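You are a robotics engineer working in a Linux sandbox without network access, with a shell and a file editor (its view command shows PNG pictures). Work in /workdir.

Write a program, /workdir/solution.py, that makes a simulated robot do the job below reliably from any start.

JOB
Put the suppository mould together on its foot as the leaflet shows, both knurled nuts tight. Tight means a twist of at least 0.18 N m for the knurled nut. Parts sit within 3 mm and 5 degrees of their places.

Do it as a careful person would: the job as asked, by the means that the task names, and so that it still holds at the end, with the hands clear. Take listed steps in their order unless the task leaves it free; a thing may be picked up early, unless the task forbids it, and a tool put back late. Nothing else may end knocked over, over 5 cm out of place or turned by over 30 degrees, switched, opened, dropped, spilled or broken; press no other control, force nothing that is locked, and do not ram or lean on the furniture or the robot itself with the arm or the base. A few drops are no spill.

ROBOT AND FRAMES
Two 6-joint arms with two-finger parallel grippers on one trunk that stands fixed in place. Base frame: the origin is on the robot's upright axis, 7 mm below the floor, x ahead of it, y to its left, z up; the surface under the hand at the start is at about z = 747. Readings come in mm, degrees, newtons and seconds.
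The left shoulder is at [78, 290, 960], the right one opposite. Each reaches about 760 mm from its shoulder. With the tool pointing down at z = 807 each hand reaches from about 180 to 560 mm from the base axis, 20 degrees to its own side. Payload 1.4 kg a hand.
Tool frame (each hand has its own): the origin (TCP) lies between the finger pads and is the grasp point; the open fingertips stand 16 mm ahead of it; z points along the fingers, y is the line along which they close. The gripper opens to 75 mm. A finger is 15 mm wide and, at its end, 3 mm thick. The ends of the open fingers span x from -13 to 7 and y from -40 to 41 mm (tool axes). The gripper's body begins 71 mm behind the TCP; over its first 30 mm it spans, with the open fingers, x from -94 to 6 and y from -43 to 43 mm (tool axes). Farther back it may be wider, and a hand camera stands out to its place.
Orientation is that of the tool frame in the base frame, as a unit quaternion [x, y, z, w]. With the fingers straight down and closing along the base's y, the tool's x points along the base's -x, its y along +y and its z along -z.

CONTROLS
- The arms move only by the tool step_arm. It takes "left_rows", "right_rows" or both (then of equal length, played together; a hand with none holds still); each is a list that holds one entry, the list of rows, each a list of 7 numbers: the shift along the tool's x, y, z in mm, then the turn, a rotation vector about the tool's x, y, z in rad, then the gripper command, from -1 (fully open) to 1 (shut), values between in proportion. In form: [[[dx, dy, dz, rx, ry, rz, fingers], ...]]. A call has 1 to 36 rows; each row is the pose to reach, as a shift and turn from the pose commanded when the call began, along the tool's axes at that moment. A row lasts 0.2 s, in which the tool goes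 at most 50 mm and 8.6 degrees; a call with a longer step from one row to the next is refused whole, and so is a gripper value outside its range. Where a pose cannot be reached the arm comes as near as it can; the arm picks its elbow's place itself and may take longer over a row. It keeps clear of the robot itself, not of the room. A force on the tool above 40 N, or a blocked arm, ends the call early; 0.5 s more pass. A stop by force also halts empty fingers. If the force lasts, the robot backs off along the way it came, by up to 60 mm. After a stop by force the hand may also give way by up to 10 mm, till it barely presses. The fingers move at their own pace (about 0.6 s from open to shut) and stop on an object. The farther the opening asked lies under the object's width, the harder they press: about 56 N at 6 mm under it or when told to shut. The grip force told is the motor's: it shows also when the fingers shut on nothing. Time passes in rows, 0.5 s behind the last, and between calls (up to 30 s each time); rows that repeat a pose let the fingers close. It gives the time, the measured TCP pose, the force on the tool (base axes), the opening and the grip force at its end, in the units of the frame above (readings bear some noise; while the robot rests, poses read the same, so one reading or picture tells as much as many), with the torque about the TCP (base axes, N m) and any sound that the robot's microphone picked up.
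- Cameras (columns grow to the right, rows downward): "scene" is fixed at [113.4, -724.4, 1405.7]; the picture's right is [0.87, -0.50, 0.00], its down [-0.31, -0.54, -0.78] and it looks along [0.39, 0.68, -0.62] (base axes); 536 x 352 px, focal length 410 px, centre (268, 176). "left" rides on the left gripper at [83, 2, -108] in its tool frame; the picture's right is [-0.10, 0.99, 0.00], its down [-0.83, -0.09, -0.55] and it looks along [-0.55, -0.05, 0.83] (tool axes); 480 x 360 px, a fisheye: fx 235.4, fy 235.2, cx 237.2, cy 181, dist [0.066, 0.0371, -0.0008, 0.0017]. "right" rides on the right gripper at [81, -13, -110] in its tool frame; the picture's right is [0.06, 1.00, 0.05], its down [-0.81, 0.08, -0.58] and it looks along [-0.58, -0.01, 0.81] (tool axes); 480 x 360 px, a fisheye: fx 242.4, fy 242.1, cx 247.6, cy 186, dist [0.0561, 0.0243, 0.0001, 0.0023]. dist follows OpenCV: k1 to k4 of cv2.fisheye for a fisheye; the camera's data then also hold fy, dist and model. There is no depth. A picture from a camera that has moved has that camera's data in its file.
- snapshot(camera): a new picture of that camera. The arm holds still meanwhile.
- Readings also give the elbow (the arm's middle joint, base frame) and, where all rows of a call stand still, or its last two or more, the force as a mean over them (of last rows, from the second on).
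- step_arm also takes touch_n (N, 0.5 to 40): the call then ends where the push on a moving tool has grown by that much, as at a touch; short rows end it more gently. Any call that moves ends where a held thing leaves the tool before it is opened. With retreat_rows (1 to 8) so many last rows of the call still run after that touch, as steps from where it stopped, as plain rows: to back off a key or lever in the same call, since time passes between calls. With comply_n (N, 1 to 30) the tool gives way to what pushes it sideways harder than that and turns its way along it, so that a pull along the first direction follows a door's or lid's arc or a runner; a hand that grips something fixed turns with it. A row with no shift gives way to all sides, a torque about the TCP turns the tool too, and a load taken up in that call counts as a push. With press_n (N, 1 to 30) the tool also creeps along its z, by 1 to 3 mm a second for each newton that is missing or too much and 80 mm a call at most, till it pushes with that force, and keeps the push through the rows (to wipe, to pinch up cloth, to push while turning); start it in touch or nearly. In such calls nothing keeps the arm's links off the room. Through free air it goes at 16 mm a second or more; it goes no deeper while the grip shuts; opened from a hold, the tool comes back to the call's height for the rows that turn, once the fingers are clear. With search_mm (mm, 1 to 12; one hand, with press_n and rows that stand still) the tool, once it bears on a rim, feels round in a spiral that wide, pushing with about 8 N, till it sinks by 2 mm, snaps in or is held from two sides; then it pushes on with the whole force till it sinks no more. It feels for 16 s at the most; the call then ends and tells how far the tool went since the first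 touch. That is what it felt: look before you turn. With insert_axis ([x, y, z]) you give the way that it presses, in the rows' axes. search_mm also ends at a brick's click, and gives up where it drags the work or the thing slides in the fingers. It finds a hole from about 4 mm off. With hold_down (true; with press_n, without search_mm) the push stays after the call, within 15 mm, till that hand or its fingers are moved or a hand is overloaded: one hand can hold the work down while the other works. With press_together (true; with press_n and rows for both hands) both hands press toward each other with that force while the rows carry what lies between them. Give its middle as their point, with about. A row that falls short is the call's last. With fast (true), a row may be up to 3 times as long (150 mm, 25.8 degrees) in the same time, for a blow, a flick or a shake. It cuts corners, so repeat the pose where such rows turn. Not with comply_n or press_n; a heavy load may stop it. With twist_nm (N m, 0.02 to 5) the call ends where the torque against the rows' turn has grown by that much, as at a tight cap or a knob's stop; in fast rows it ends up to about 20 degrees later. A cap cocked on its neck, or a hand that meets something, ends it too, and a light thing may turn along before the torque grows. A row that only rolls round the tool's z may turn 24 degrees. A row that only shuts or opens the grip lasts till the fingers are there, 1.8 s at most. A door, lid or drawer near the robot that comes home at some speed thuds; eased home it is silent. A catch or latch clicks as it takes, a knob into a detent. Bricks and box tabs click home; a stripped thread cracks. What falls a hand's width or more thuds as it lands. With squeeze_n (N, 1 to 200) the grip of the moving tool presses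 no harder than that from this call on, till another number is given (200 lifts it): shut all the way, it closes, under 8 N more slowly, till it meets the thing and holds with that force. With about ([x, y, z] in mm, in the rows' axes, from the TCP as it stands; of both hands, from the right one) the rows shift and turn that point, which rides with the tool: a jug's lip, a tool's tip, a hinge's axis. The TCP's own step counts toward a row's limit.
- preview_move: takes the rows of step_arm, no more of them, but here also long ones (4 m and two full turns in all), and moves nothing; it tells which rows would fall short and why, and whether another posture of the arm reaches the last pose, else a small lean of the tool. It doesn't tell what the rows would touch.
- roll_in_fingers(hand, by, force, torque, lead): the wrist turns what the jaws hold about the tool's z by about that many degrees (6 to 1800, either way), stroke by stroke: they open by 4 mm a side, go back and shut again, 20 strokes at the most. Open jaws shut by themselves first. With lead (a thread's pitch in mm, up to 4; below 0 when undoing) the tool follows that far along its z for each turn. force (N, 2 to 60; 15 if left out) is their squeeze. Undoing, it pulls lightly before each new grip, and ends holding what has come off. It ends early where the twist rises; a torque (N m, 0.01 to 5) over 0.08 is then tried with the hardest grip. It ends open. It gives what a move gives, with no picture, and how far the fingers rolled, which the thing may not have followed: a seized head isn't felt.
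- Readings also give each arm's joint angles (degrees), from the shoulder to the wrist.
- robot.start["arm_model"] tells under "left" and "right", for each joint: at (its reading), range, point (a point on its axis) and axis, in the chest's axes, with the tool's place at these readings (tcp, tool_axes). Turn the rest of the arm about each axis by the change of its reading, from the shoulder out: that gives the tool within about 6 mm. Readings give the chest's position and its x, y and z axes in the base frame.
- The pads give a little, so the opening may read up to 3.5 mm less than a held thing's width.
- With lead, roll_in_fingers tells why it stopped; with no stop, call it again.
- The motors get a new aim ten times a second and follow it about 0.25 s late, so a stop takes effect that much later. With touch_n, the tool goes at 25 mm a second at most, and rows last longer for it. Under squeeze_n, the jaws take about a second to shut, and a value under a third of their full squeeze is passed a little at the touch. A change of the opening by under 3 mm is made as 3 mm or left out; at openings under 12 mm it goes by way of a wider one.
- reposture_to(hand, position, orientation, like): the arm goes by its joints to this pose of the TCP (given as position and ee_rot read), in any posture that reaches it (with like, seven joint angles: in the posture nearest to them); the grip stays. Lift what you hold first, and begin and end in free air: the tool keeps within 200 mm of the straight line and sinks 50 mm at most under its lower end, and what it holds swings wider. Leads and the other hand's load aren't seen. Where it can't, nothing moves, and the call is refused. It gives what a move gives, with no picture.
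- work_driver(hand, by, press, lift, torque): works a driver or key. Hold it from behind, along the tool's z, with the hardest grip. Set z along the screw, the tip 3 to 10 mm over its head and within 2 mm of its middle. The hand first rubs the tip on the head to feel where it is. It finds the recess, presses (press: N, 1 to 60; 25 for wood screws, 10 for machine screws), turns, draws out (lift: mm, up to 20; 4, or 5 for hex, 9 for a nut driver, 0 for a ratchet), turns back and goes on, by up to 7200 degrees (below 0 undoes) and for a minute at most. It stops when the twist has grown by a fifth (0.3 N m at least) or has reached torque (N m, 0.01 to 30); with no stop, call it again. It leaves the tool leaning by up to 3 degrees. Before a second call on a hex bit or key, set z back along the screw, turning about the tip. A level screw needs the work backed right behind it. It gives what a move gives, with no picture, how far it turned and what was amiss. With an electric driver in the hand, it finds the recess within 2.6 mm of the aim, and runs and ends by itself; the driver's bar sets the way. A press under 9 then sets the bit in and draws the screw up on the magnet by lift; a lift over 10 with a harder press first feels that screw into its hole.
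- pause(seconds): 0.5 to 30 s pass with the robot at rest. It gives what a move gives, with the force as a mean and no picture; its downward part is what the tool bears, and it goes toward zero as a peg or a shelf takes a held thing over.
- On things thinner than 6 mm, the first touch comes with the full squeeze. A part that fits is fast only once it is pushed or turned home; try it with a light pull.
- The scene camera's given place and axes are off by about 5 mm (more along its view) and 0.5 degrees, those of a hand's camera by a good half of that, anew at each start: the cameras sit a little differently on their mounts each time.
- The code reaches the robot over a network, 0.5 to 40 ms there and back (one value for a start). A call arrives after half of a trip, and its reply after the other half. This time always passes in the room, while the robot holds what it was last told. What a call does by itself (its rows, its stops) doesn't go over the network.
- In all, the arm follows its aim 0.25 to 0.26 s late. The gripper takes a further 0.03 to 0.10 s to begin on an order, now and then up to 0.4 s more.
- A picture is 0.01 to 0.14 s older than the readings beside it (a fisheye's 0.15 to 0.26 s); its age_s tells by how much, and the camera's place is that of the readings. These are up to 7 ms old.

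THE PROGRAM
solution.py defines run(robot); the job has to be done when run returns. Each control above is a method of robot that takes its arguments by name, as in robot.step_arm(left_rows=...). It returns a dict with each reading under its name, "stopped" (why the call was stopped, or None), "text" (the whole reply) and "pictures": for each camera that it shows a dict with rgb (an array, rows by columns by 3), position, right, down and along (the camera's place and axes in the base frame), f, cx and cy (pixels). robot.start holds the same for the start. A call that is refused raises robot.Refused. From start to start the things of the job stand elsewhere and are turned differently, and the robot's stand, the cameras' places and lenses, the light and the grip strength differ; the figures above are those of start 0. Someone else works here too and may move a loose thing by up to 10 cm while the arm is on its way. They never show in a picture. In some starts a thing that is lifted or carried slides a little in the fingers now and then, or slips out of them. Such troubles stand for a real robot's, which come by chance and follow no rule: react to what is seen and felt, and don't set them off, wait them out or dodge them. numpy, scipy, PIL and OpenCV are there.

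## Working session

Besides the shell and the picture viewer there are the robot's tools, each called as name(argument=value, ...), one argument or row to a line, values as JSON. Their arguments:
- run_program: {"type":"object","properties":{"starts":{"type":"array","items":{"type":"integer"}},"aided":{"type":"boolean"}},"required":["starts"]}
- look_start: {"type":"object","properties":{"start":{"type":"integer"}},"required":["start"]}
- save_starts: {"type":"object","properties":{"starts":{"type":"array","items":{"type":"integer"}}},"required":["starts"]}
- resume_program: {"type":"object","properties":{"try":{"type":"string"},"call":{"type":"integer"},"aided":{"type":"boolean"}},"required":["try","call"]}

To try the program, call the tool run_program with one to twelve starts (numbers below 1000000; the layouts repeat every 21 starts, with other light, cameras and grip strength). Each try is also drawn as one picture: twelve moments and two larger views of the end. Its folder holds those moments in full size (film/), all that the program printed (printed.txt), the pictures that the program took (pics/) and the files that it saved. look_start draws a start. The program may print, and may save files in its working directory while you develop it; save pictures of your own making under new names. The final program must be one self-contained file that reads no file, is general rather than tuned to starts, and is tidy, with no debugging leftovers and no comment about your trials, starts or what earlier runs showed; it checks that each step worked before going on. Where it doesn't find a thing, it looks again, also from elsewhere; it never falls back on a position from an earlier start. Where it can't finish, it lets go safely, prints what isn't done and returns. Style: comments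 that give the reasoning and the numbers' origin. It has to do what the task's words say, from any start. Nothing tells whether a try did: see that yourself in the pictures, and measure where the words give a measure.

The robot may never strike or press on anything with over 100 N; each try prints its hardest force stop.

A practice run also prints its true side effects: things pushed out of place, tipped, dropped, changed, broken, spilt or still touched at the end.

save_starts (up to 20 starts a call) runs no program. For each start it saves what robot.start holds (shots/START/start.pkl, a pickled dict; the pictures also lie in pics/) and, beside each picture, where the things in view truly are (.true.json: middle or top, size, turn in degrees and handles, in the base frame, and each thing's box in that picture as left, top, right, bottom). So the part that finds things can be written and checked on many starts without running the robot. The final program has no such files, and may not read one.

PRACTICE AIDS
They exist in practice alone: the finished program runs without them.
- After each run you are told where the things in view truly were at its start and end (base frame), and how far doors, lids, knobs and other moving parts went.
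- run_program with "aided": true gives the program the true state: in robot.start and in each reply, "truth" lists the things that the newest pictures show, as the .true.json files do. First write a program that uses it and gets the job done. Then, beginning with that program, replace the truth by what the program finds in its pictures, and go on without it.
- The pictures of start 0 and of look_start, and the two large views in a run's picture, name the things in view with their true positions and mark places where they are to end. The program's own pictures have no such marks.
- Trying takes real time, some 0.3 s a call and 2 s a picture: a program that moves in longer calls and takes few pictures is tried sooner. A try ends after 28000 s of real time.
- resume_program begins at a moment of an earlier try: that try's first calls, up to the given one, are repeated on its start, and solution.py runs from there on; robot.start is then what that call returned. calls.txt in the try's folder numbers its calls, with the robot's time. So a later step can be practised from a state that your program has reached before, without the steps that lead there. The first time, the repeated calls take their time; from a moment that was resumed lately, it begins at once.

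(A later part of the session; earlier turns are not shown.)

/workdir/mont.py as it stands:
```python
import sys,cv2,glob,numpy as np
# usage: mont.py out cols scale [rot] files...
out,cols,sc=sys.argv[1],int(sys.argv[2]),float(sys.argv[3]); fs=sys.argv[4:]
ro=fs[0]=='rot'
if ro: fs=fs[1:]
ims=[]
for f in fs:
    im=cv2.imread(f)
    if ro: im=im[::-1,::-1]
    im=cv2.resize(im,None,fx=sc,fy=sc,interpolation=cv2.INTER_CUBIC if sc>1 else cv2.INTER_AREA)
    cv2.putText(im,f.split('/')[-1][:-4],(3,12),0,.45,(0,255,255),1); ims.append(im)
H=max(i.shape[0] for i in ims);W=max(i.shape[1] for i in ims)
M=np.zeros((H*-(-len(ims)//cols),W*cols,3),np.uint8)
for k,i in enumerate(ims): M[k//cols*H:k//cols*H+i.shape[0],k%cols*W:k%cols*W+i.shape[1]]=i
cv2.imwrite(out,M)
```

run_program(
  starts=[0,1,2,3,4,5,6,7,8,9,10],
  aided=true,
)

```text
start 0: the program ran to its end; ended at 62 s after 38 calls; force stops 0; side effects: none; picture: runs/009_start0/film.png
truly, at the start (base frame, mm): tip plate middle [477.0, 156.0, 754.0], turned 107.0 degrees; barrel plate middle [678.0, -182.0, 756.0], turned -92.0 degrees; pouring frame middle [639.0, 132.0, 752.0], turned 96.0 degrees; guide pin middle [470.0, -330.0, 753.0], turned 166.0 degrees; guide pin middle [399.0, -88.0, 753.0], turned -11.0 degrees; dust lid middle [444.0, -413.0, 759.0], turned 111.0 degrees; knurled nut middle [439.0, -177.0, 761.0], turned 52.0 degrees; knurled nut middle [440.0, 31.0, 761.0], turned 170.0 degrees; pin block middle [496.0, -13.0, 763.0], turned -136.0 degrees; mould foot middle [574.0, -147.0, 779.0], turned -100.0 degrees
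truly, at the end (base frame, mm): tip plate middle [477.0, 156.0, 754.0], turned 107.0 degrees; barrel plate middle [678.0, -182.0, 756.0], turned -92.0 degrees; pouring frame middle [639.0, 132.0, 752.0], turned 96.0 degrees; guide pin middle [470.0, -330.0, 753.0], turned 166.0 degrees; guide pin middle [399.0, -88.0, 753.0], turned -11.0 degrees; dust lid middle [444.0, -413.0, 759.0], turned 111.0 degrees; knurled nut middle [439.0, -177.0, 761.0], turned 52.0 degrees; knurled nut middle [440.0, 31.0, 761.0], turned 170.0 degrees

start 1: the program ran to its end; ended at 62 s after 38 calls; force stops 0; side effects: none; picture: runs/009_start1/film.png
truly, at the start (base frame, mm): tip plate middle [409.0, -367.0, 746.0], turned 97.0 degrees; barrel plate middle [560.0, 231.0, 748.0], turned -138.0 degrees; pouring frame middle [326.0, 46.0, 744.0], turned 117.0 degrees; guide pin middle [419.0, -158.0, 745.0], turned 64.0 degrees; guide pin middle [482.0, -229.0, 745.0], turned 93.0 degrees; dust lid middle [557.0, -308.0, 752.0], turned 79.0 degrees; knurled nut middle [684.0, -165.0, 754.0], turned -68.0 degrees; knurled nut middle [659.0, 62.0, 754.0], turned -148.0 degrees; pin block middle [484.0, -39.0, 756.0], turned -72.0 degrees; mould foot middle [606.0, -113.0, 774.0], turned -96.0 degrees
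truly, at the end (base frame, mm): tip plate middle [409.0, -367.0, 746.0], turned 97.0 degrees; barrel plate middle [560.0, 231.0, 748.0], turned -138.0 degrees; pouring frame middle [326.0, 46.0, 744.0], turned 117.0 degrees; guide pin middle [419.0, -158.0, 745.0], turned 64.0 degrees; guide pin middle [482.0, -229.0, 745.0], turned 93.0 degrees; dust lid middle [557.0, -308.0, 752.0], turned 79.0 degrees; knurled nut middle [684.0, -165.0, 754.0], turned -68.0 degrees; knurled nut middle [659.0, 62.0, 754.0], turned -148.0 degrees

start 2: the program ran to its end; ended at 60 s after 38 calls; force stops 0; side effects: none; picture: runs/009_start2/film.png
truly, at the start (base frame, mm): tip plate middle [352.0, 193.0, 742.0], turned -31.0 degrees; barrel plate middle [739.0, -303.0, 744.0], turned 105.0 degrees; pouring frame middle [599.0, 255.0, 740.0], turned -16.0 degrees; guide pin middle [396.0, -4.0, 741.0], turned -101.0 degrees; guide pin middle [513.0, -146.0, 741.0], turned 85.0 degrees; dust lid middle [434.0, -299.0, 748.0], turned 37.0 degrees; knurled nut middle [550.0, 144.0, 750.0], turned -104.0 degrees; knurled nut middle [406.0, -108.0, 750.0], turned -178.0 degrees; pin block middle [480.0, 56.0, 752.0], turned -33.0 degrees; mould foot middle [631.0, -48.0, 770.0], turned -80.0 degrees
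truly, at the end (base frame, mm): tip plate middle [352.0, 193.0, 742.0], turned -31.0 degrees; barrel plate middle [739.0, -303.0, 744.0], turned 105.0 degrees; pouring frame middle [599.0, 255.0, 740.0], turned -16.0 degrees; guide pin middle [396.0, -4.0, 741.0], turned -101.0 degrees; guide pin middle [513.0, -146.0, 741.0], turned 85.0 degrees; dust lid middle [434.0, -299.0, 748.0], turned 37.0 degrees; knurled nut middle [550.0, 144.0, 750.0], turned -104.0 degrees; knurled nut middle [406.0, -108.0, 750.0], turned -178.0 degrees

start 3: the program ran to its end; ended at 62 s after 38 calls; force stops 0; side effects: none; picture: runs/009_start3/film.png
truly, at the start (base frame, mm): tip plate middle [581.0, -332.0, 749.0], turned -10.0 degrees; barrel plate middle [397.0, 227.0, 751.0], turned 131.0 degrees; pouring frame middle [543.0, 275.0, 747.0], turned -74.0 degrees; guide pin middle [572.0, 132.0, 748.0], turned -18.0 degrees; guide pin middle [391.0, 76.0, 748.0], turned 85.0 degrees; dust lid middle [402.0, -150.0, 754.0], turned -25.0 degrees; knurled nut middle [469.0, -256.0, 756.0], turned -59.0 degrees; knurled nut middle [403.0, -99.0, 756.0], turned 115.0 degrees; pin block middle [464.0, 65.0, 785.0], turned 91.0 degrees; mould foot middle [606.0, -40.0, 774.0], turned -119.0 degrees
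truly, at the end (base frame, mm): tip plate middle [581.0, -332.0, 749.0], turned -10.0 degrees; barrel plate middle [397.0, 227.0, 751.0], turned 131.0 degrees; pouring frame middle [543.0, 275.0, 747.0], turned -74.0 degrees; guide pin middle [572.0, 132.0, 748.0], turned -18.0 degrees; guide pin middle [391.0, 76.0, 748.0], turned 85.0 degrees; dust lid middle [402.0, -150.0, 754.0], turned -25.0 degrees; knurled nut middle [469.0, -256.0, 756.0], turned -59.0 degrees; knurled nut middle [403.0, -99.0, 756.0], turned 115.0 degrees

start 4: the program ran to its end; ended at 60 s after 38 calls; force stops 0; side effects: none; picture: runs/009_start4/film.png
truly, at the start (base frame, mm): tip plate middle [353.0, 313.0, 749.0], turned -13.0 degrees; barrel plate middle [657.0, -100.0, 751.0], turned 76.0 degrees; pouring frame middle [568.0, 332.0, 747.0], turned -25.0 degrees; guide pin middle [457.0, -174.0, 748.0], turned 108.0 degrees; guide pin middle [331.0, 113.0, 748.0], turned 102.0 degrees; dust lid middle [489.0, -255.0, 755.0], turned -17.0 degrees; knurled nut middle [431.0, -75.0, 756.0], turned -172.0 degrees; knurled nut middle [518.0, -175.0, 756.0], turned 158.0 degrees; pin block middle [439.0, 86.0, 785.0], turned 104.0 degrees; mould foot middle [550.0, 93.0, 774.0], turned -90.0 degrees
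truly, at the end (base frame, mm): tip plate middle [353.0, 313.0, 749.0], turned -13.0 degrees; barrel plate middle [657.0, -100.0, 751.0], turned 76.0 degrees; pouring frame middle [568.0, 332.0, 747.0], turned -25.0 degrees; guide pin middle [457.0, -174.0, 748.0], turned 108.0 degrees; guide pin middle [331.0, 113.0, 748.0], turned 102.0 degrees; dust lid middle [489.0, -255.0, 755.0], turned -17.0 degrees; knurled nut middle [431.0, -75.0, 756.0], turned -172.0 degrees; knurled nut middle [518.0, -175.0, 756.0], turned 158.0 degrees; pin block middle [439.0, 86.0, 785.0], turned 104.0 degrees

start 5: the program ran to its end; ended at 61 s after 38 calls; force stops 0; side effects: none; picture: runs/009_start5/film.png
truly, at the start (base frame, mm): tip plate middle [374.0, -189.0, 739.0], turned -170.0 degrees; barrel plate middle [429.0, 267.0, 741.0], turned -88.0 degrees; pouring frame middle [596.0, 181.0, 737.0], turned 94.0 degrees; guide pin middle [348.0, 37.0, 739.0], turned 101.0 degrees; guide pin middle [427.0, -269.0, 739.0], turned 8.0 degrees; dust lid middle [576.0, -303.0, 745.0], turned 112.0 degrees; knurled nut middle [398.0, -38.0, 747.0], turned 133.0 degrees; knurled nut middle [393.0, -111.0, 747.0], turned 148.0 degrees; pin block middle [466.0, -10.0, 778.0], turned 111.0 degrees; mould foot middle [600.0, -100.0, 767.0], turned -71.0 degrees
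truly, at the end (base frame, mm): tip plate middle [374.0, -189.0, 739.0], turned -170.0 degrees; barrel plate middle [429.0, 267.0, 741.0], turned -88.0 degrees; pouring frame middle [596.0, 181.0, 737.0], turned 94.0 degrees; guide pin middle [348.0, 37.0, 739.0], turned 101.0 degrees; guide pin middle [427.0, -269.0, 739.0], turned 8.0 degrees; dust lid middle [576.0, -303.0, 745.0], turned 112.0 degrees; knurled nut middle [398.0, -38.0, 747.0], turned 133.0 degrees; knurled nut middle [393.0, -111.0, 747.0], turned 148.0 degrees; scrap tray middle [412.0, 795.0, 747.0], turned -81.0 degrees

start 6: the program ran to its end; ended at 61 s after 38 calls; force stops 0; side effects: none; picture: runs/009_start6/film.png
truly, at the start (base frame, mm): tip plate middle [604.0, 127.0, 751.0], turned 103.0 degrees; barrel plate middle [608.0, -360.0, 753.0], turned 100.0 degrees; pouring frame middle [411.0, 212.0, 750.0], turned -27.0 degrees; guide pin middle [469.0, -138.0, 751.0], turned -162.0 degrees; guide pin middle [435.0, -276.0, 751.0], turned -170.0 degrees; dust lid middle [381.0, -120.0, 757.0], turned 93.0 degrees; knurled nut middle [380.0, -247.0, 759.0], turned -30.0 degrees; knurled nut middle [448.0, -412.0, 759.0], turned -151.0 degrees; pin block middle [443.0, -31.0, 761.0], turned -70.0 degrees; mould foot middle [570.0, -134.0, 777.0], turned -121.0 degrees
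truly, at the end (base frame, mm): tip plate middle [604.0, 127.0, 751.0], turned 103.0 degrees; barrel plate middle [608.0, -360.0, 753.0], turned 100.0 degrees; pouring frame middle [411.0, 212.0, 750.0], turned -27.0 degrees; guide pin middle [469.0, -138.0, 751.0], turned -162.0 degrees; guide pin middle [435.0, -276.0, 751.0], turned -170.0 degrees; dust lid middle [381.0, -120.0, 757.0], turned 93.0 degrees; knurled nut middle [380.0, -247.0, 759.0], turned -30.0 degrees; knurled nut middle [448.0, -412.0, 759.0], turned -151.0 degrees

start 7: the program ran to its end; ended at 60 s after 38 calls; force stops 0; side effects: none; picture: runs/009_start7/film.png
truly, at the start (base frame, mm): tip plate middle [428.0, -321.0, 755.0], turned -167.0 degrees; barrel plate middle [402.0, 257.0, 757.0], turned -103.0 degrees; pouring frame middle [569.0, 304.0, 753.0], turned 122.0 degrees; guide pin middle [315.0, -61.0, 754.0], turned -46.0 degrees; guide pin middle [527.0, 225.0, 754.0], turned -134.0 degrees; dust lid middle [427.0, -246.0, 760.0], turned 169.0 degrees; knurled nut middle [601.0, -238.0, 762.0], turned 93.0 degrees; knurled nut middle [459.0, -101.0, 762.0], turned 151.0 degrees; pin block middle [495.0, 85.0, 770.0], turned -111.0 degrees; mould foot middle [569.0, 5.0, 781.0], turned -107.0 degrees
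truly, at the end (base frame, mm): tip plate middle [428.0, -321.0, 755.0], turned -167.0 degrees; barrel plate middle [402.0, 257.0, 757.0], turned -103.0 degrees; pouring frame middle [569.0, 304.0, 753.0], turned 122.0 degrees; guide pin middle [315.0, -61.0, 754.0], turned -46.0 degrees; guide pin middle [527.0, 225.0, 754.0], turned -134.0 degrees; dust lid middle [427.0, -246.0, 760.0], turned 169.0 degrees; knurled nut middle [601.0, -238.0, 762.0], turned 93.0 degrees; knurled nut middle [459.0, -101.0, 762.0], turned 151.0 degrees

start 8: the program ran to its end; ended at 61 s after 38 calls; force stops 0; side effects: none; picture: runs/009_start8/film.png
truly, at the start (base frame, mm): tip plate middle [475.0, 134.0, 740.0], turned 178.0 degrees; barrel plate middle [581.0, -443.0, 742.0], turned -63.0 degrees; pouring frame middle [654.0, 65.0, 738.0], turned -89.0 degrees; guide pin middle [325.0, -26.0, 739.0], turned 133.0 degrees; guide pin middle [608.0, -287.0, 739.0], turned -67.0 degrees; dust lid middle [331.0, -315.0, 746.0], turned 158.0 degrees; knurled nut middle [399.0, -152.0, 748.0], turned 31.0 degrees; knurled nut middle [321.0, -81.0, 748.0], turned 129.0 degrees; pin block middle [411.0, 31.0, 750.0], turned -44.0 degrees; mould foot middle [522.0, -133.0, 768.0], turned -104.0 degrees
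truly, at the end (base frame, mm): tip plate middle [475.0, 134.0, 740.0], turned 178.0 degrees; barrel plate middle [581.0, -443.0, 742.0], turned -63.0 degrees; pouring frame middle [654.0, 65.0, 738.0], turned -89.0 degrees; guide pin middle [325.0, -26.0, 739.0], turned 133.0 degrees; guide pin middle [608.0, -287.0, 739.0], turned -67.0 degrees; dust lid middle [331.0, -315.0, 746.0], turned 158.0 degrees; knurled nut middle [399.0, -152.0, 748.0], turned 31.0 degrees; knurled nut middle [321.0, -81.0, 748.0], turned 129.0 degrees

start 9: the program ran to its end; ended at 62 s after 38 calls; force stops 0; side effects: none; picture: runs/009_start9/film.png
truly, at the start (base frame, mm): tip plate middle [431.0, -291.0, 747.0], turned -161.0 degrees; barrel plate middle [513.0, 179.0, 749.0], turned -25.0 degrees; pouring frame middle [566.0, 315.0, 745.0], turned -126.0 degrees; guide pin middle [444.0, -7.0, 746.0], turned -164.0 degrees; guide pin middle [334.0, 75.0, 746.0], turned 19.0 degrees; dust lid middle [595.0, -312.0, 753.0], turned 53.0 degrees; knurled nut middle [440.0, -121.0, 755.0], turned 177.0 degrees; knurled nut middle [382.0, -57.0, 755.0], turned -124.0 degrees; pin block middle [451.0, 67.0, 757.0], turned -102.0 degrees; mould foot middle [568.0, -68.0, 775.0], turned -105.0 degrees
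truly, at the end (base frame, mm): tip plate middle [431.0, -291.0, 747.0], turned -161.0 degrees; barrel plate middle [513.0, 179.0, 749.0], turned -25.0 degrees; pouring frame middle [566.0, 315.0, 745.0], turned -126.0 degrees; guide pin middle [444.0, -7.0, 746.0], turned -164.0 degrees; guide pin middle [334.0, 75.0, 746.0], turned 19.0 degrees; dust lid middle [595.0, -312.0, 753.0], turned 53.0 degrees; knurled nut middle [440.0, -121.0, 755.0], turned 177.0 degrees; knurled nut middle [382.0, -57.0, 755.0], turned -124.0 degrees

start 10: the program ran to its end; ended at 62 s after 38 calls; force stops 0; side effects: none; picture: runs/009_start10/film.png
truly, at the start (base frame, mm): tip plate middle [365.0, 239.0, 745.0], turned 13.0 degrees; barrel plate middle [685.0, 47.0, 747.0], turned 100.0 degrees; pouring frame middle [574.0, 356.0, 743.0], turned -82.0 degrees; guide pin middle [543.0, -140.0, 745.0], turned -122.0 degrees; guide pin middle [466.0, 365.0, 745.0], turned -117.0 degrees; dust lid middle [668.0, -164.0, 751.0], turned -70.0 degrees; knurled nut middle [335.0, -61.0, 753.0], turned -62.0 degrees; knurled nut middle [590.0, -207.0, 753.0], turned -55.0 degrees; pin block middle [491.0, 42.0, 761.0], turned -79.0 degrees
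truly, at the end (base frame, mm): tip plate middle [365.0, 239.0, 745.0], turned 13.0 degrees; barrel plate middle [685.0, 47.0, 747.0], turned 100.0 degrees; pouring frame middle [574.0, 356.0, 743.0], turned -82.0 degrees; guide pin middle [543.0, -140.0, 745.0], turned -122.0 degrees; guide pin middle [466.0, 365.0, 745.0], turned -117.0 degrees; dust lid middle [668.0, -164.0, 751.0], turned -70.0 degrees; knurled nut middle [335.0, -61.0, 753.0], turned -62.0 degrees; knurled nut middle [590.0, -207.0, 753.0], turned -55.0 degrees
```

run_program(
  starts=[11,12,13,14,15,16,17,18,19,20],
  aided=true,
)

```text
start 11: the program ran to its end; ended at 62 s after 38 calls; force stops 0; side effects: none; picture: runs/010_start11/film.png
truly, at the start (base frame, mm): tip plate middle [444.0, 160.0, 744.0], turned -113.0 degrees; barrel plate middle [509.0, -525.0, 746.0], turned -34.0 degrees; pouring frame middle [570.0, 228.0, 742.0], turned 86.0 degrees; guide pin middle [369.0, 125.0, 744.0], turned -13.0 degrees; guide pin middle [603.0, 54.0, 744.0], turned 170.0 degrees; dust lid middle [483.0, -386.0, 750.0], turned 151.0 degrees; knurled nut middle [311.0, -454.0, 752.0], turned -79.0 degrees; knurled nut middle [410.0, -311.0, 752.0], turned -17.0 degrees; pin block middle [432.0, -72.0, 754.0], turned -93.0 degrees; mould foot middle [528.0, -165.0, 771.0], turned -132.0 degrees
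truly, at the end (base frame, mm): tip plate middle [444.0, 160.0, 744.0], turned -113.0 degrees; barrel plate middle [509.0, -525.0, 746.0], turned -34.0 degrees; pouring frame middle [570.0, 228.0, 742.0], turned 86.0 degrees; guide pin middle [369.0, 125.0, 744.0], turned -13.0 degrees; guide pin middle [603.0, 54.0, 744.0], turned 170.0 degrees; dust lid middle [483.0, -386.0, 750.0], turned 151.0 degrees; knurled nut middle [311.0, -454.0, 752.0], turned -79.0 degrees; knurled nut middle [410.0, -311.0, 752.0], turned -17.0 degrees; mould foot middle [528.0, -165.0, 771.0], turned -132.0 degrees; pin block middle [432.0, -72.0, 754.0], turned -93.0 degrees

start 12: the program ran to its end; ended at 62 s after 38 calls; force stops 0; side effects: none; picture: runs/010_start12/film.png
truly, at the start (base frame, mm): tip plate middle [353.0, 78.0, 756.0], turned -83.0 degrees; barrel plate middle [563.0, -298.0, 758.0], turned 5.0 degrees; pouring frame middle [498.0, 152.0, 754.0], turned 173.0 degrees; guide pin middle [510.0, 254.0, 755.0], turned -18.0 degrees; guide pin middle [437.0, -142.0, 755.0], turned 52.0 degrees; dust lid middle [438.0, -403.0, 762.0], turned 6.0 degrees; knurled nut middle [420.0, -179.0, 763.0], turned -170.0 degrees; knurled nut middle [344.0, -170.0, 763.0], turned -20.0 degrees; pin block middle [437.0, -3.0, 766.0], turned -79.0 degrees; mould foot middle [563.0, -134.0, 782.0], turned -90.0 degrees
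truly, at the end (base frame, mm): tip plate middle [353.0, 78.0, 756.0], turned -83.0 degrees; barrel plate middle [563.0, -298.0, 758.0], turned 5.0 degrees; pouring frame middle [498.0, 152.0, 754.0], turned 173.0 degrees; guide pin middle [510.0, 254.0, 755.0], turned -18.0 degrees; guide pin middle [437.0, -142.0, 755.0], turned 52.0 degrees; dust lid middle [438.0, -403.0, 762.0], turned 6.0 degrees; knurled nut middle [420.0, -179.0, 763.0], turned -170.0 degrees; knurled nut middle [344.0, -170.0, 763.0], turned -20.0 degrees

start 13: the program ran to its end; ended at 61 s after 38 calls; force stops 0; side effects: none; picture: runs/010_start13/film.png
truly, at the start (base frame, mm): tip plate middle [572.0, 146.0, 744.0], turned -161.0 degrees; barrel plate middle [580.0, -392.0, 746.0], turned -93.0 degrees; pouring frame middle [381.0, 140.0, 742.0], turned 27.0 degrees; guide pin middle [631.0, -247.0, 744.0], turned 122.0 degrees; guide pin middle [399.0, -105.0, 744.0], turned -84.0 degrees; dust lid middle [362.0, -259.0, 750.0], turned 145.0 degrees; knurled nut middle [535.0, -271.0, 751.0], turned -97.0 degrees; knurled nut middle [529.0, -348.0, 751.0], turned -94.0 degrees; pin block middle [463.0, 31.0, 754.0], turned -140.0 degrees; wash bottle middle [665.0, -627.0, 845.0], turned -104.0 degrees; mould foot middle [530.0, -119.0, 770.0], turned -98.0 degrees
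truly, at the end (base frame, mm): tip plate middle [572.0, 146.0, 744.0], turned -161.0 degrees; barrel plate middle [580.0, -392.0, 746.0], turned -93.0 degrees; pouring frame middle [381.0, 140.0, 742.0], turned 27.0 degrees; guide pin middle [631.0, -247.0, 744.0], turned 122.0 degrees; guide pin middle [399.0, -105.0, 744.0], turned -84.0 degrees; dust lid middle [362.0, -259.0, 750.0], turned 145.0 degrees; knurled nut middle [535.0, -271.0, 751.0], turned -97.0 degrees; knurled nut middle [529.0, -348.0, 751.0], turned -94.0 degrees

start 14: the program ran to its end; ended at 61 s after 38 calls; force stops 0; side effects: none; picture: runs/010_start14/film.png
truly, at the start (base frame, mm): tip plate middle [687.0, -373.0, 744.0], turned -91.0 degrees; barrel plate middle [316.0, 254.0, 746.0], turned -17.0 degrees; pouring frame middle [523.0, 347.0, 742.0], turned -159.0 degrees; guide pin middle [288.0, 3.0, 744.0], turned 35.0 degrees; guide pin middle [491.0, -229.0, 744.0], turned -38.0 degrees; dust lid middle [486.0, -351.0, 750.0], turned -44.0 degrees; knurled nut middle [469.0, -151.0, 752.0], turned -145.0 degrees; knurled nut middle [387.0, -215.0, 752.0], turned -132.0 degrees; pin block middle [447.0, 103.0, 755.0], turned -77.0 degrees; mould foot middle [567.0, -41.0, 772.0], turned -93.0 degrees
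truly, at the end (base frame, mm): tip plate middle [687.0, -373.0, 744.0], turned -91.0 degrees; barrel plate middle [316.0, 254.0, 746.0], turned -17.0 degrees; pouring frame middle [523.0, 347.0, 742.0], turned -159.0 degrees; guide pin middle [288.0, 3.0, 744.0], turned 35.0 degrees; guide pin middle [491.0, -229.0, 744.0], turned -38.0 degrees; dust lid middle [486.0, -351.0, 750.0], turned -44.0 degrees; knurled nut middle [469.0, -151.0, 752.0], turned -145.0 degrees; knurled nut middle [387.0, -215.0, 752.0], turned -132.0 degrees; pin block middle [447.0, 103.0, 755.0], turned -77.0 degrees

start 15: the program ran to its end; ended at 61 s after 38 calls; force stops 0; side effects: none; picture: runs/010_start15/film.png
truly, at the start (base frame, mm): tip plate middle [483.0, 41.0, 748.0], turned 56.0 degrees; barrel plate middle [534.0, -539.0, 751.0], turned 75.0 degrees; pouring frame middle [648.0, -10.0, 746.0], turned 30.0 degrees; guide pin middle [357.0, -189.0, 748.0], turned -25.0 degrees; guide pin middle [294.0, -100.0, 748.0], turned 42.0 degrees; dust lid middle [406.0, -620.0, 755.0], turned -4.0 degrees; knurled nut middle [466.0, -503.0, 756.0], turned -47.0 degrees; knurled nut middle [197.0, -333.0, 756.0], turned -110.0 degrees; pin block middle [366.0, -272.0, 788.0], turned 92.0 degrees; mould foot middle [497.0, -294.0, 776.0], turned -89.0 degrees
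truly, at the end (base frame, mm): tip plate middle [483.0, 41.0, 748.0], turned 56.0 degrees; barrel plate middle [534.0, -539.0, 751.0], turned 75.0 degrees; pouring frame middle [648.0, -10.0, 746.0], turned 30.0 degrees; guide pin middle [357.0, -189.0, 748.0], turned -25.0 degrees; guide pin middle [294.0, -100.0, 748.0], turned 42.0 degrees; dust lid middle [406.0, -620.0, 755.0], turned -4.0 degrees; knurled nut middle [466.0, -503.0, 756.0], turned -47.0 degrees; knurled nut middle [197.0, -333.0, 756.0], turned -110.0 degrees; pin block middle [366.0, -272.0, 788.0], turned 92.0 degrees; mould foot middle [497.0, -294.0, 776.0], turned -89.0 degrees

start 16: the program ran to its end; ended at 62 s after 38 calls; force stops 0; side effects: none; picture: runs/010_start16/film.png
truly, at the start (base frame, mm): tip plate middle [599.0, -192.0, 746.0], turned 119.0 degrees; barrel plate middle [391.0, 265.0, 748.0], turned -134.0 degrees; pouring frame middle [564.0, 306.0, 744.0], turned 95.0 degrees; guide pin middle [461.0, 79.0, 745.0], turned -41.0 degrees; guide pin middle [509.0, 251.0, 745.0], turned -158.0 degrees; dust lid middle [431.0, -133.0, 752.0], turned -19.0 degrees; knurled nut middle [407.0, 10.0, 753.0], turned -21.0 degrees; knurled nut middle [349.0, 108.0, 753.0], turned -39.0 degrees; pin block middle [418.0, 154.0, 756.0], turned -82.0 degrees; mould foot middle [534.0, 66.0, 772.0], turned -101.0 degrees
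truly, at the end (base frame, mm): tip plate middle [599.0, -192.0, 746.0], turned 119.0 degrees; barrel plate middle [391.0, 265.0, 748.0], turned -134.0 degrees; pouring frame middle [564.0, 306.0, 744.0], turned 95.0 degrees; guide pin middle [461.0, 79.0, 745.0], turned -41.0 degrees; guide pin middle [509.0, 251.0, 745.0], turned -158.0 degrees; dust lid middle [431.0, -133.0, 752.0], turned -19.0 degrees; knurled nut middle [407.0, 10.0, 753.0], turned -21.0 degrees; knurled nut middle [349.0, 108.0, 753.0], turned -39.0 degrees; pin block middle [418.0, 154.0, 756.0], turned -82.0 degrees

start 17: the program ran to its end; ended at 60 s after 38 calls; force stops 0; side effects: none; picture: runs/010_start17/film.png
truly, at the start (base frame, mm): tip plate middle [674.0, -98.0, 752.0], turned 85.0 degrees; barrel plate middle [627.0, -378.0, 753.0], turned 122.0 degrees; pouring frame middle [400.0, 169.0, 750.0], turned -160.0 degrees; guide pin middle [619.0, 65.0, 751.0], turned -138.0 degrees; guide pin middle [580.0, 185.0, 751.0], turned -60.0 degrees; dust lid middle [496.0, -351.0, 757.0], turned -174.0 degrees; knurled nut middle [426.0, -296.0, 759.0], turned 101.0 degrees; knurled nut middle [500.0, -514.0, 759.0], turned -141.0 degrees
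truly, at the end (base frame, mm): tip plate middle [674.0, -98.0, 752.0], turned 85.0 degrees; barrel plate middle [627.0, -378.0, 753.0], turned 122.0 degrees; pouring frame middle [400.0, 169.0, 750.0], turned -160.0 degrees; guide pin middle [619.0, 65.0, 751.0], turned -138.0 degrees; guide pin middle [580.0, 185.0, 751.0], turned -60.0 degrees; dust lid middle [496.0, -351.0, 757.0], turned -174.0 degrees; knurled nut middle [426.0, -296.0, 759.0], turned 101.0 degrees; knurled nut middle [500.0, -514.0, 759.0], turned -141.0 degrees; mould foot middle [537.0, -158.0, 778.0], turned -107.0 degrees

start 18: the program ran to its end; ended at 61 s after 38 calls; force stops 0; side effects: none; picture: runs/010_start18/film.png
truly, at the start (base frame, mm): tip plate middle [531.0, 333.0, 755.0], turned 148.0 degrees; barrel plate middle [376.0, 370.0, 757.0], turned -83.0 degrees; pouring frame middle [632.0, -283.0, 753.0], turned -111.0 degrees; guide pin middle [330.0, 138.0, 755.0], turned -167.0 degrees; guide pin middle [375.0, 2.0, 755.0], turned 36.0 degrees; dust lid middle [450.0, 41.0, 761.0], turned 128.0 degrees; knurled nut middle [367.0, 67.0, 763.0], turned 3.0 degrees; knurled nut middle [493.0, -120.0, 763.0], turned -15.0 degrees; pin block middle [405.0, 189.0, 765.0], turned -86.0 degrees; mould foot middle [567.0, 84.0, 782.0], turned -68.0 degrees
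truly, at the end (base frame, mm): tip plate middle [531.0, 333.0, 755.0], turned 148.0 degrees; barrel plate middle [376.0, 370.0, 757.0], turned -83.0 degrees; pouring frame middle [632.0, -283.0, 753.0], turned -111.0 degrees; guide pin middle [330.0, 138.0, 755.0], turned -167.0 degrees; guide pin middle [375.0, 2.0, 755.0], turned 36.0 degrees; dust lid middle [450.0, 41.0, 761.0], turned 128.0 degrees; knurled nut middle [367.0, 67.0, 763.0], turned 3.0 degrees; knurled nut middle [493.0, -120.0, 763.0], turned -15.0 degrees; pin block middle [405.0, 189.0, 765.0], turned -86.0 degrees

start 19: the program ran to its end; ended at 60 s after 38 calls; force stops 0; side effects: none; picture: runs/010_start19/film.png
truly, at the start (base frame, mm): tip plate middle [296.0, 81.0, 744.0], turned -38.0 degrees; barrel plate middle [624.0, -311.0, 746.0], turned 131.0 degrees; pouring frame middle [528.0, 150.0, 742.0], turned -108.0 degrees; guide pin middle [442.0, -108.0, 743.0], turned -171.0 degrees; guide pin middle [469.0, -242.0, 743.0], turned 60.0 degrees; dust lid middle [374.0, -171.0, 750.0], turned -145.0 degrees; knurled nut middle [616.0, -153.0, 751.0], turned -139.0 degrees; knurled nut middle [479.0, -364.0, 751.0], turned 14.0 degrees; pin block middle [433.0, 21.0, 754.0], turned -87.0 degrees; mould foot middle [540.0, -76.0, 771.0], turned -88.0 degrees
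truly, at the end (base frame, mm): tip plate middle [296.0, 81.0, 744.0], turned -38.0 degrees; barrel plate middle [624.0, -311.0, 746.0], turned 131.0 degrees; pouring frame middle [528.0, 150.0, 742.0], turned -108.0 degrees; guide pin middle [442.0, -108.0, 743.0], turned -171.0 degrees; guide pin middle [469.0, -242.0, 743.0], turned 60.0 degrees; dust lid middle [374.0, -171.0, 750.0], turned -145.0 degrees; knurled nut middle [616.0, -153.0, 751.0], turned -139.0 degrees; knurled nut middle [479.0, -364.0, 751.0], turned 14.0 degrees

start 20: the program ran to its end; ended at 61 s after 38 calls; force stops 0; side effects: none; picture: runs/010_start20/film.png
truly, at the start (base frame, mm): tip plate middle [579.0, 167.0, 746.0], turned 76.0 degrees; barrel plate middle [664.0, -385.0, 748.0], turned 117.0 degrees; pouring frame middle [424.0, 163.0, 744.0], turned 104.0 degrees; guide pin middle [511.0, -196.0, 746.0], turned -41.0 degrees; guide pin middle [374.0, -92.0, 746.0], turned -23.0 degrees; dust lid middle [533.0, -334.0, 752.0], turned -127.0 degrees; knurled nut middle [444.0, -267.0, 754.0], turned -174.0 degrees; knurled nut middle [498.0, -151.0, 754.0], turned 171.0 degrees; pin block middle [463.0, -7.0, 756.0], turned -122.0 degrees
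truly, at the end (base frame, mm): tip plate middle [579.0, 167.0, 746.0], turned 76.0 degrees; barrel plate middle [664.0, -385.0, 748.0], turned 117.0 degrees; pouring frame middle [424.0, 163.0, 744.0], turned 104.0 degrees; guide pin middle [511.0, -196.0, 746.0], turned -41.0 degrees; guide pin middle [374.0, -92.0, 746.0], turned -23.0 degrees; dust lid middle [533.0, -334.0, 752.0], turned -127.0 degrees; knurled nut middle [444.0, -267.0, 754.0], turned -174.0 degrees; knurled nut middle [498.0, -151.0, 754.0], turned 171.0 degrees; scrap tray middle [408.0, 771.0, 753.0], turned -81.0 degrees
```

```bash
cd /workdir && python3 mont.py v/m.png 5 0.8 rot $(ls runs/010_start15/pics/*.png | grep -v 000_)
```

```text
(no output)
```

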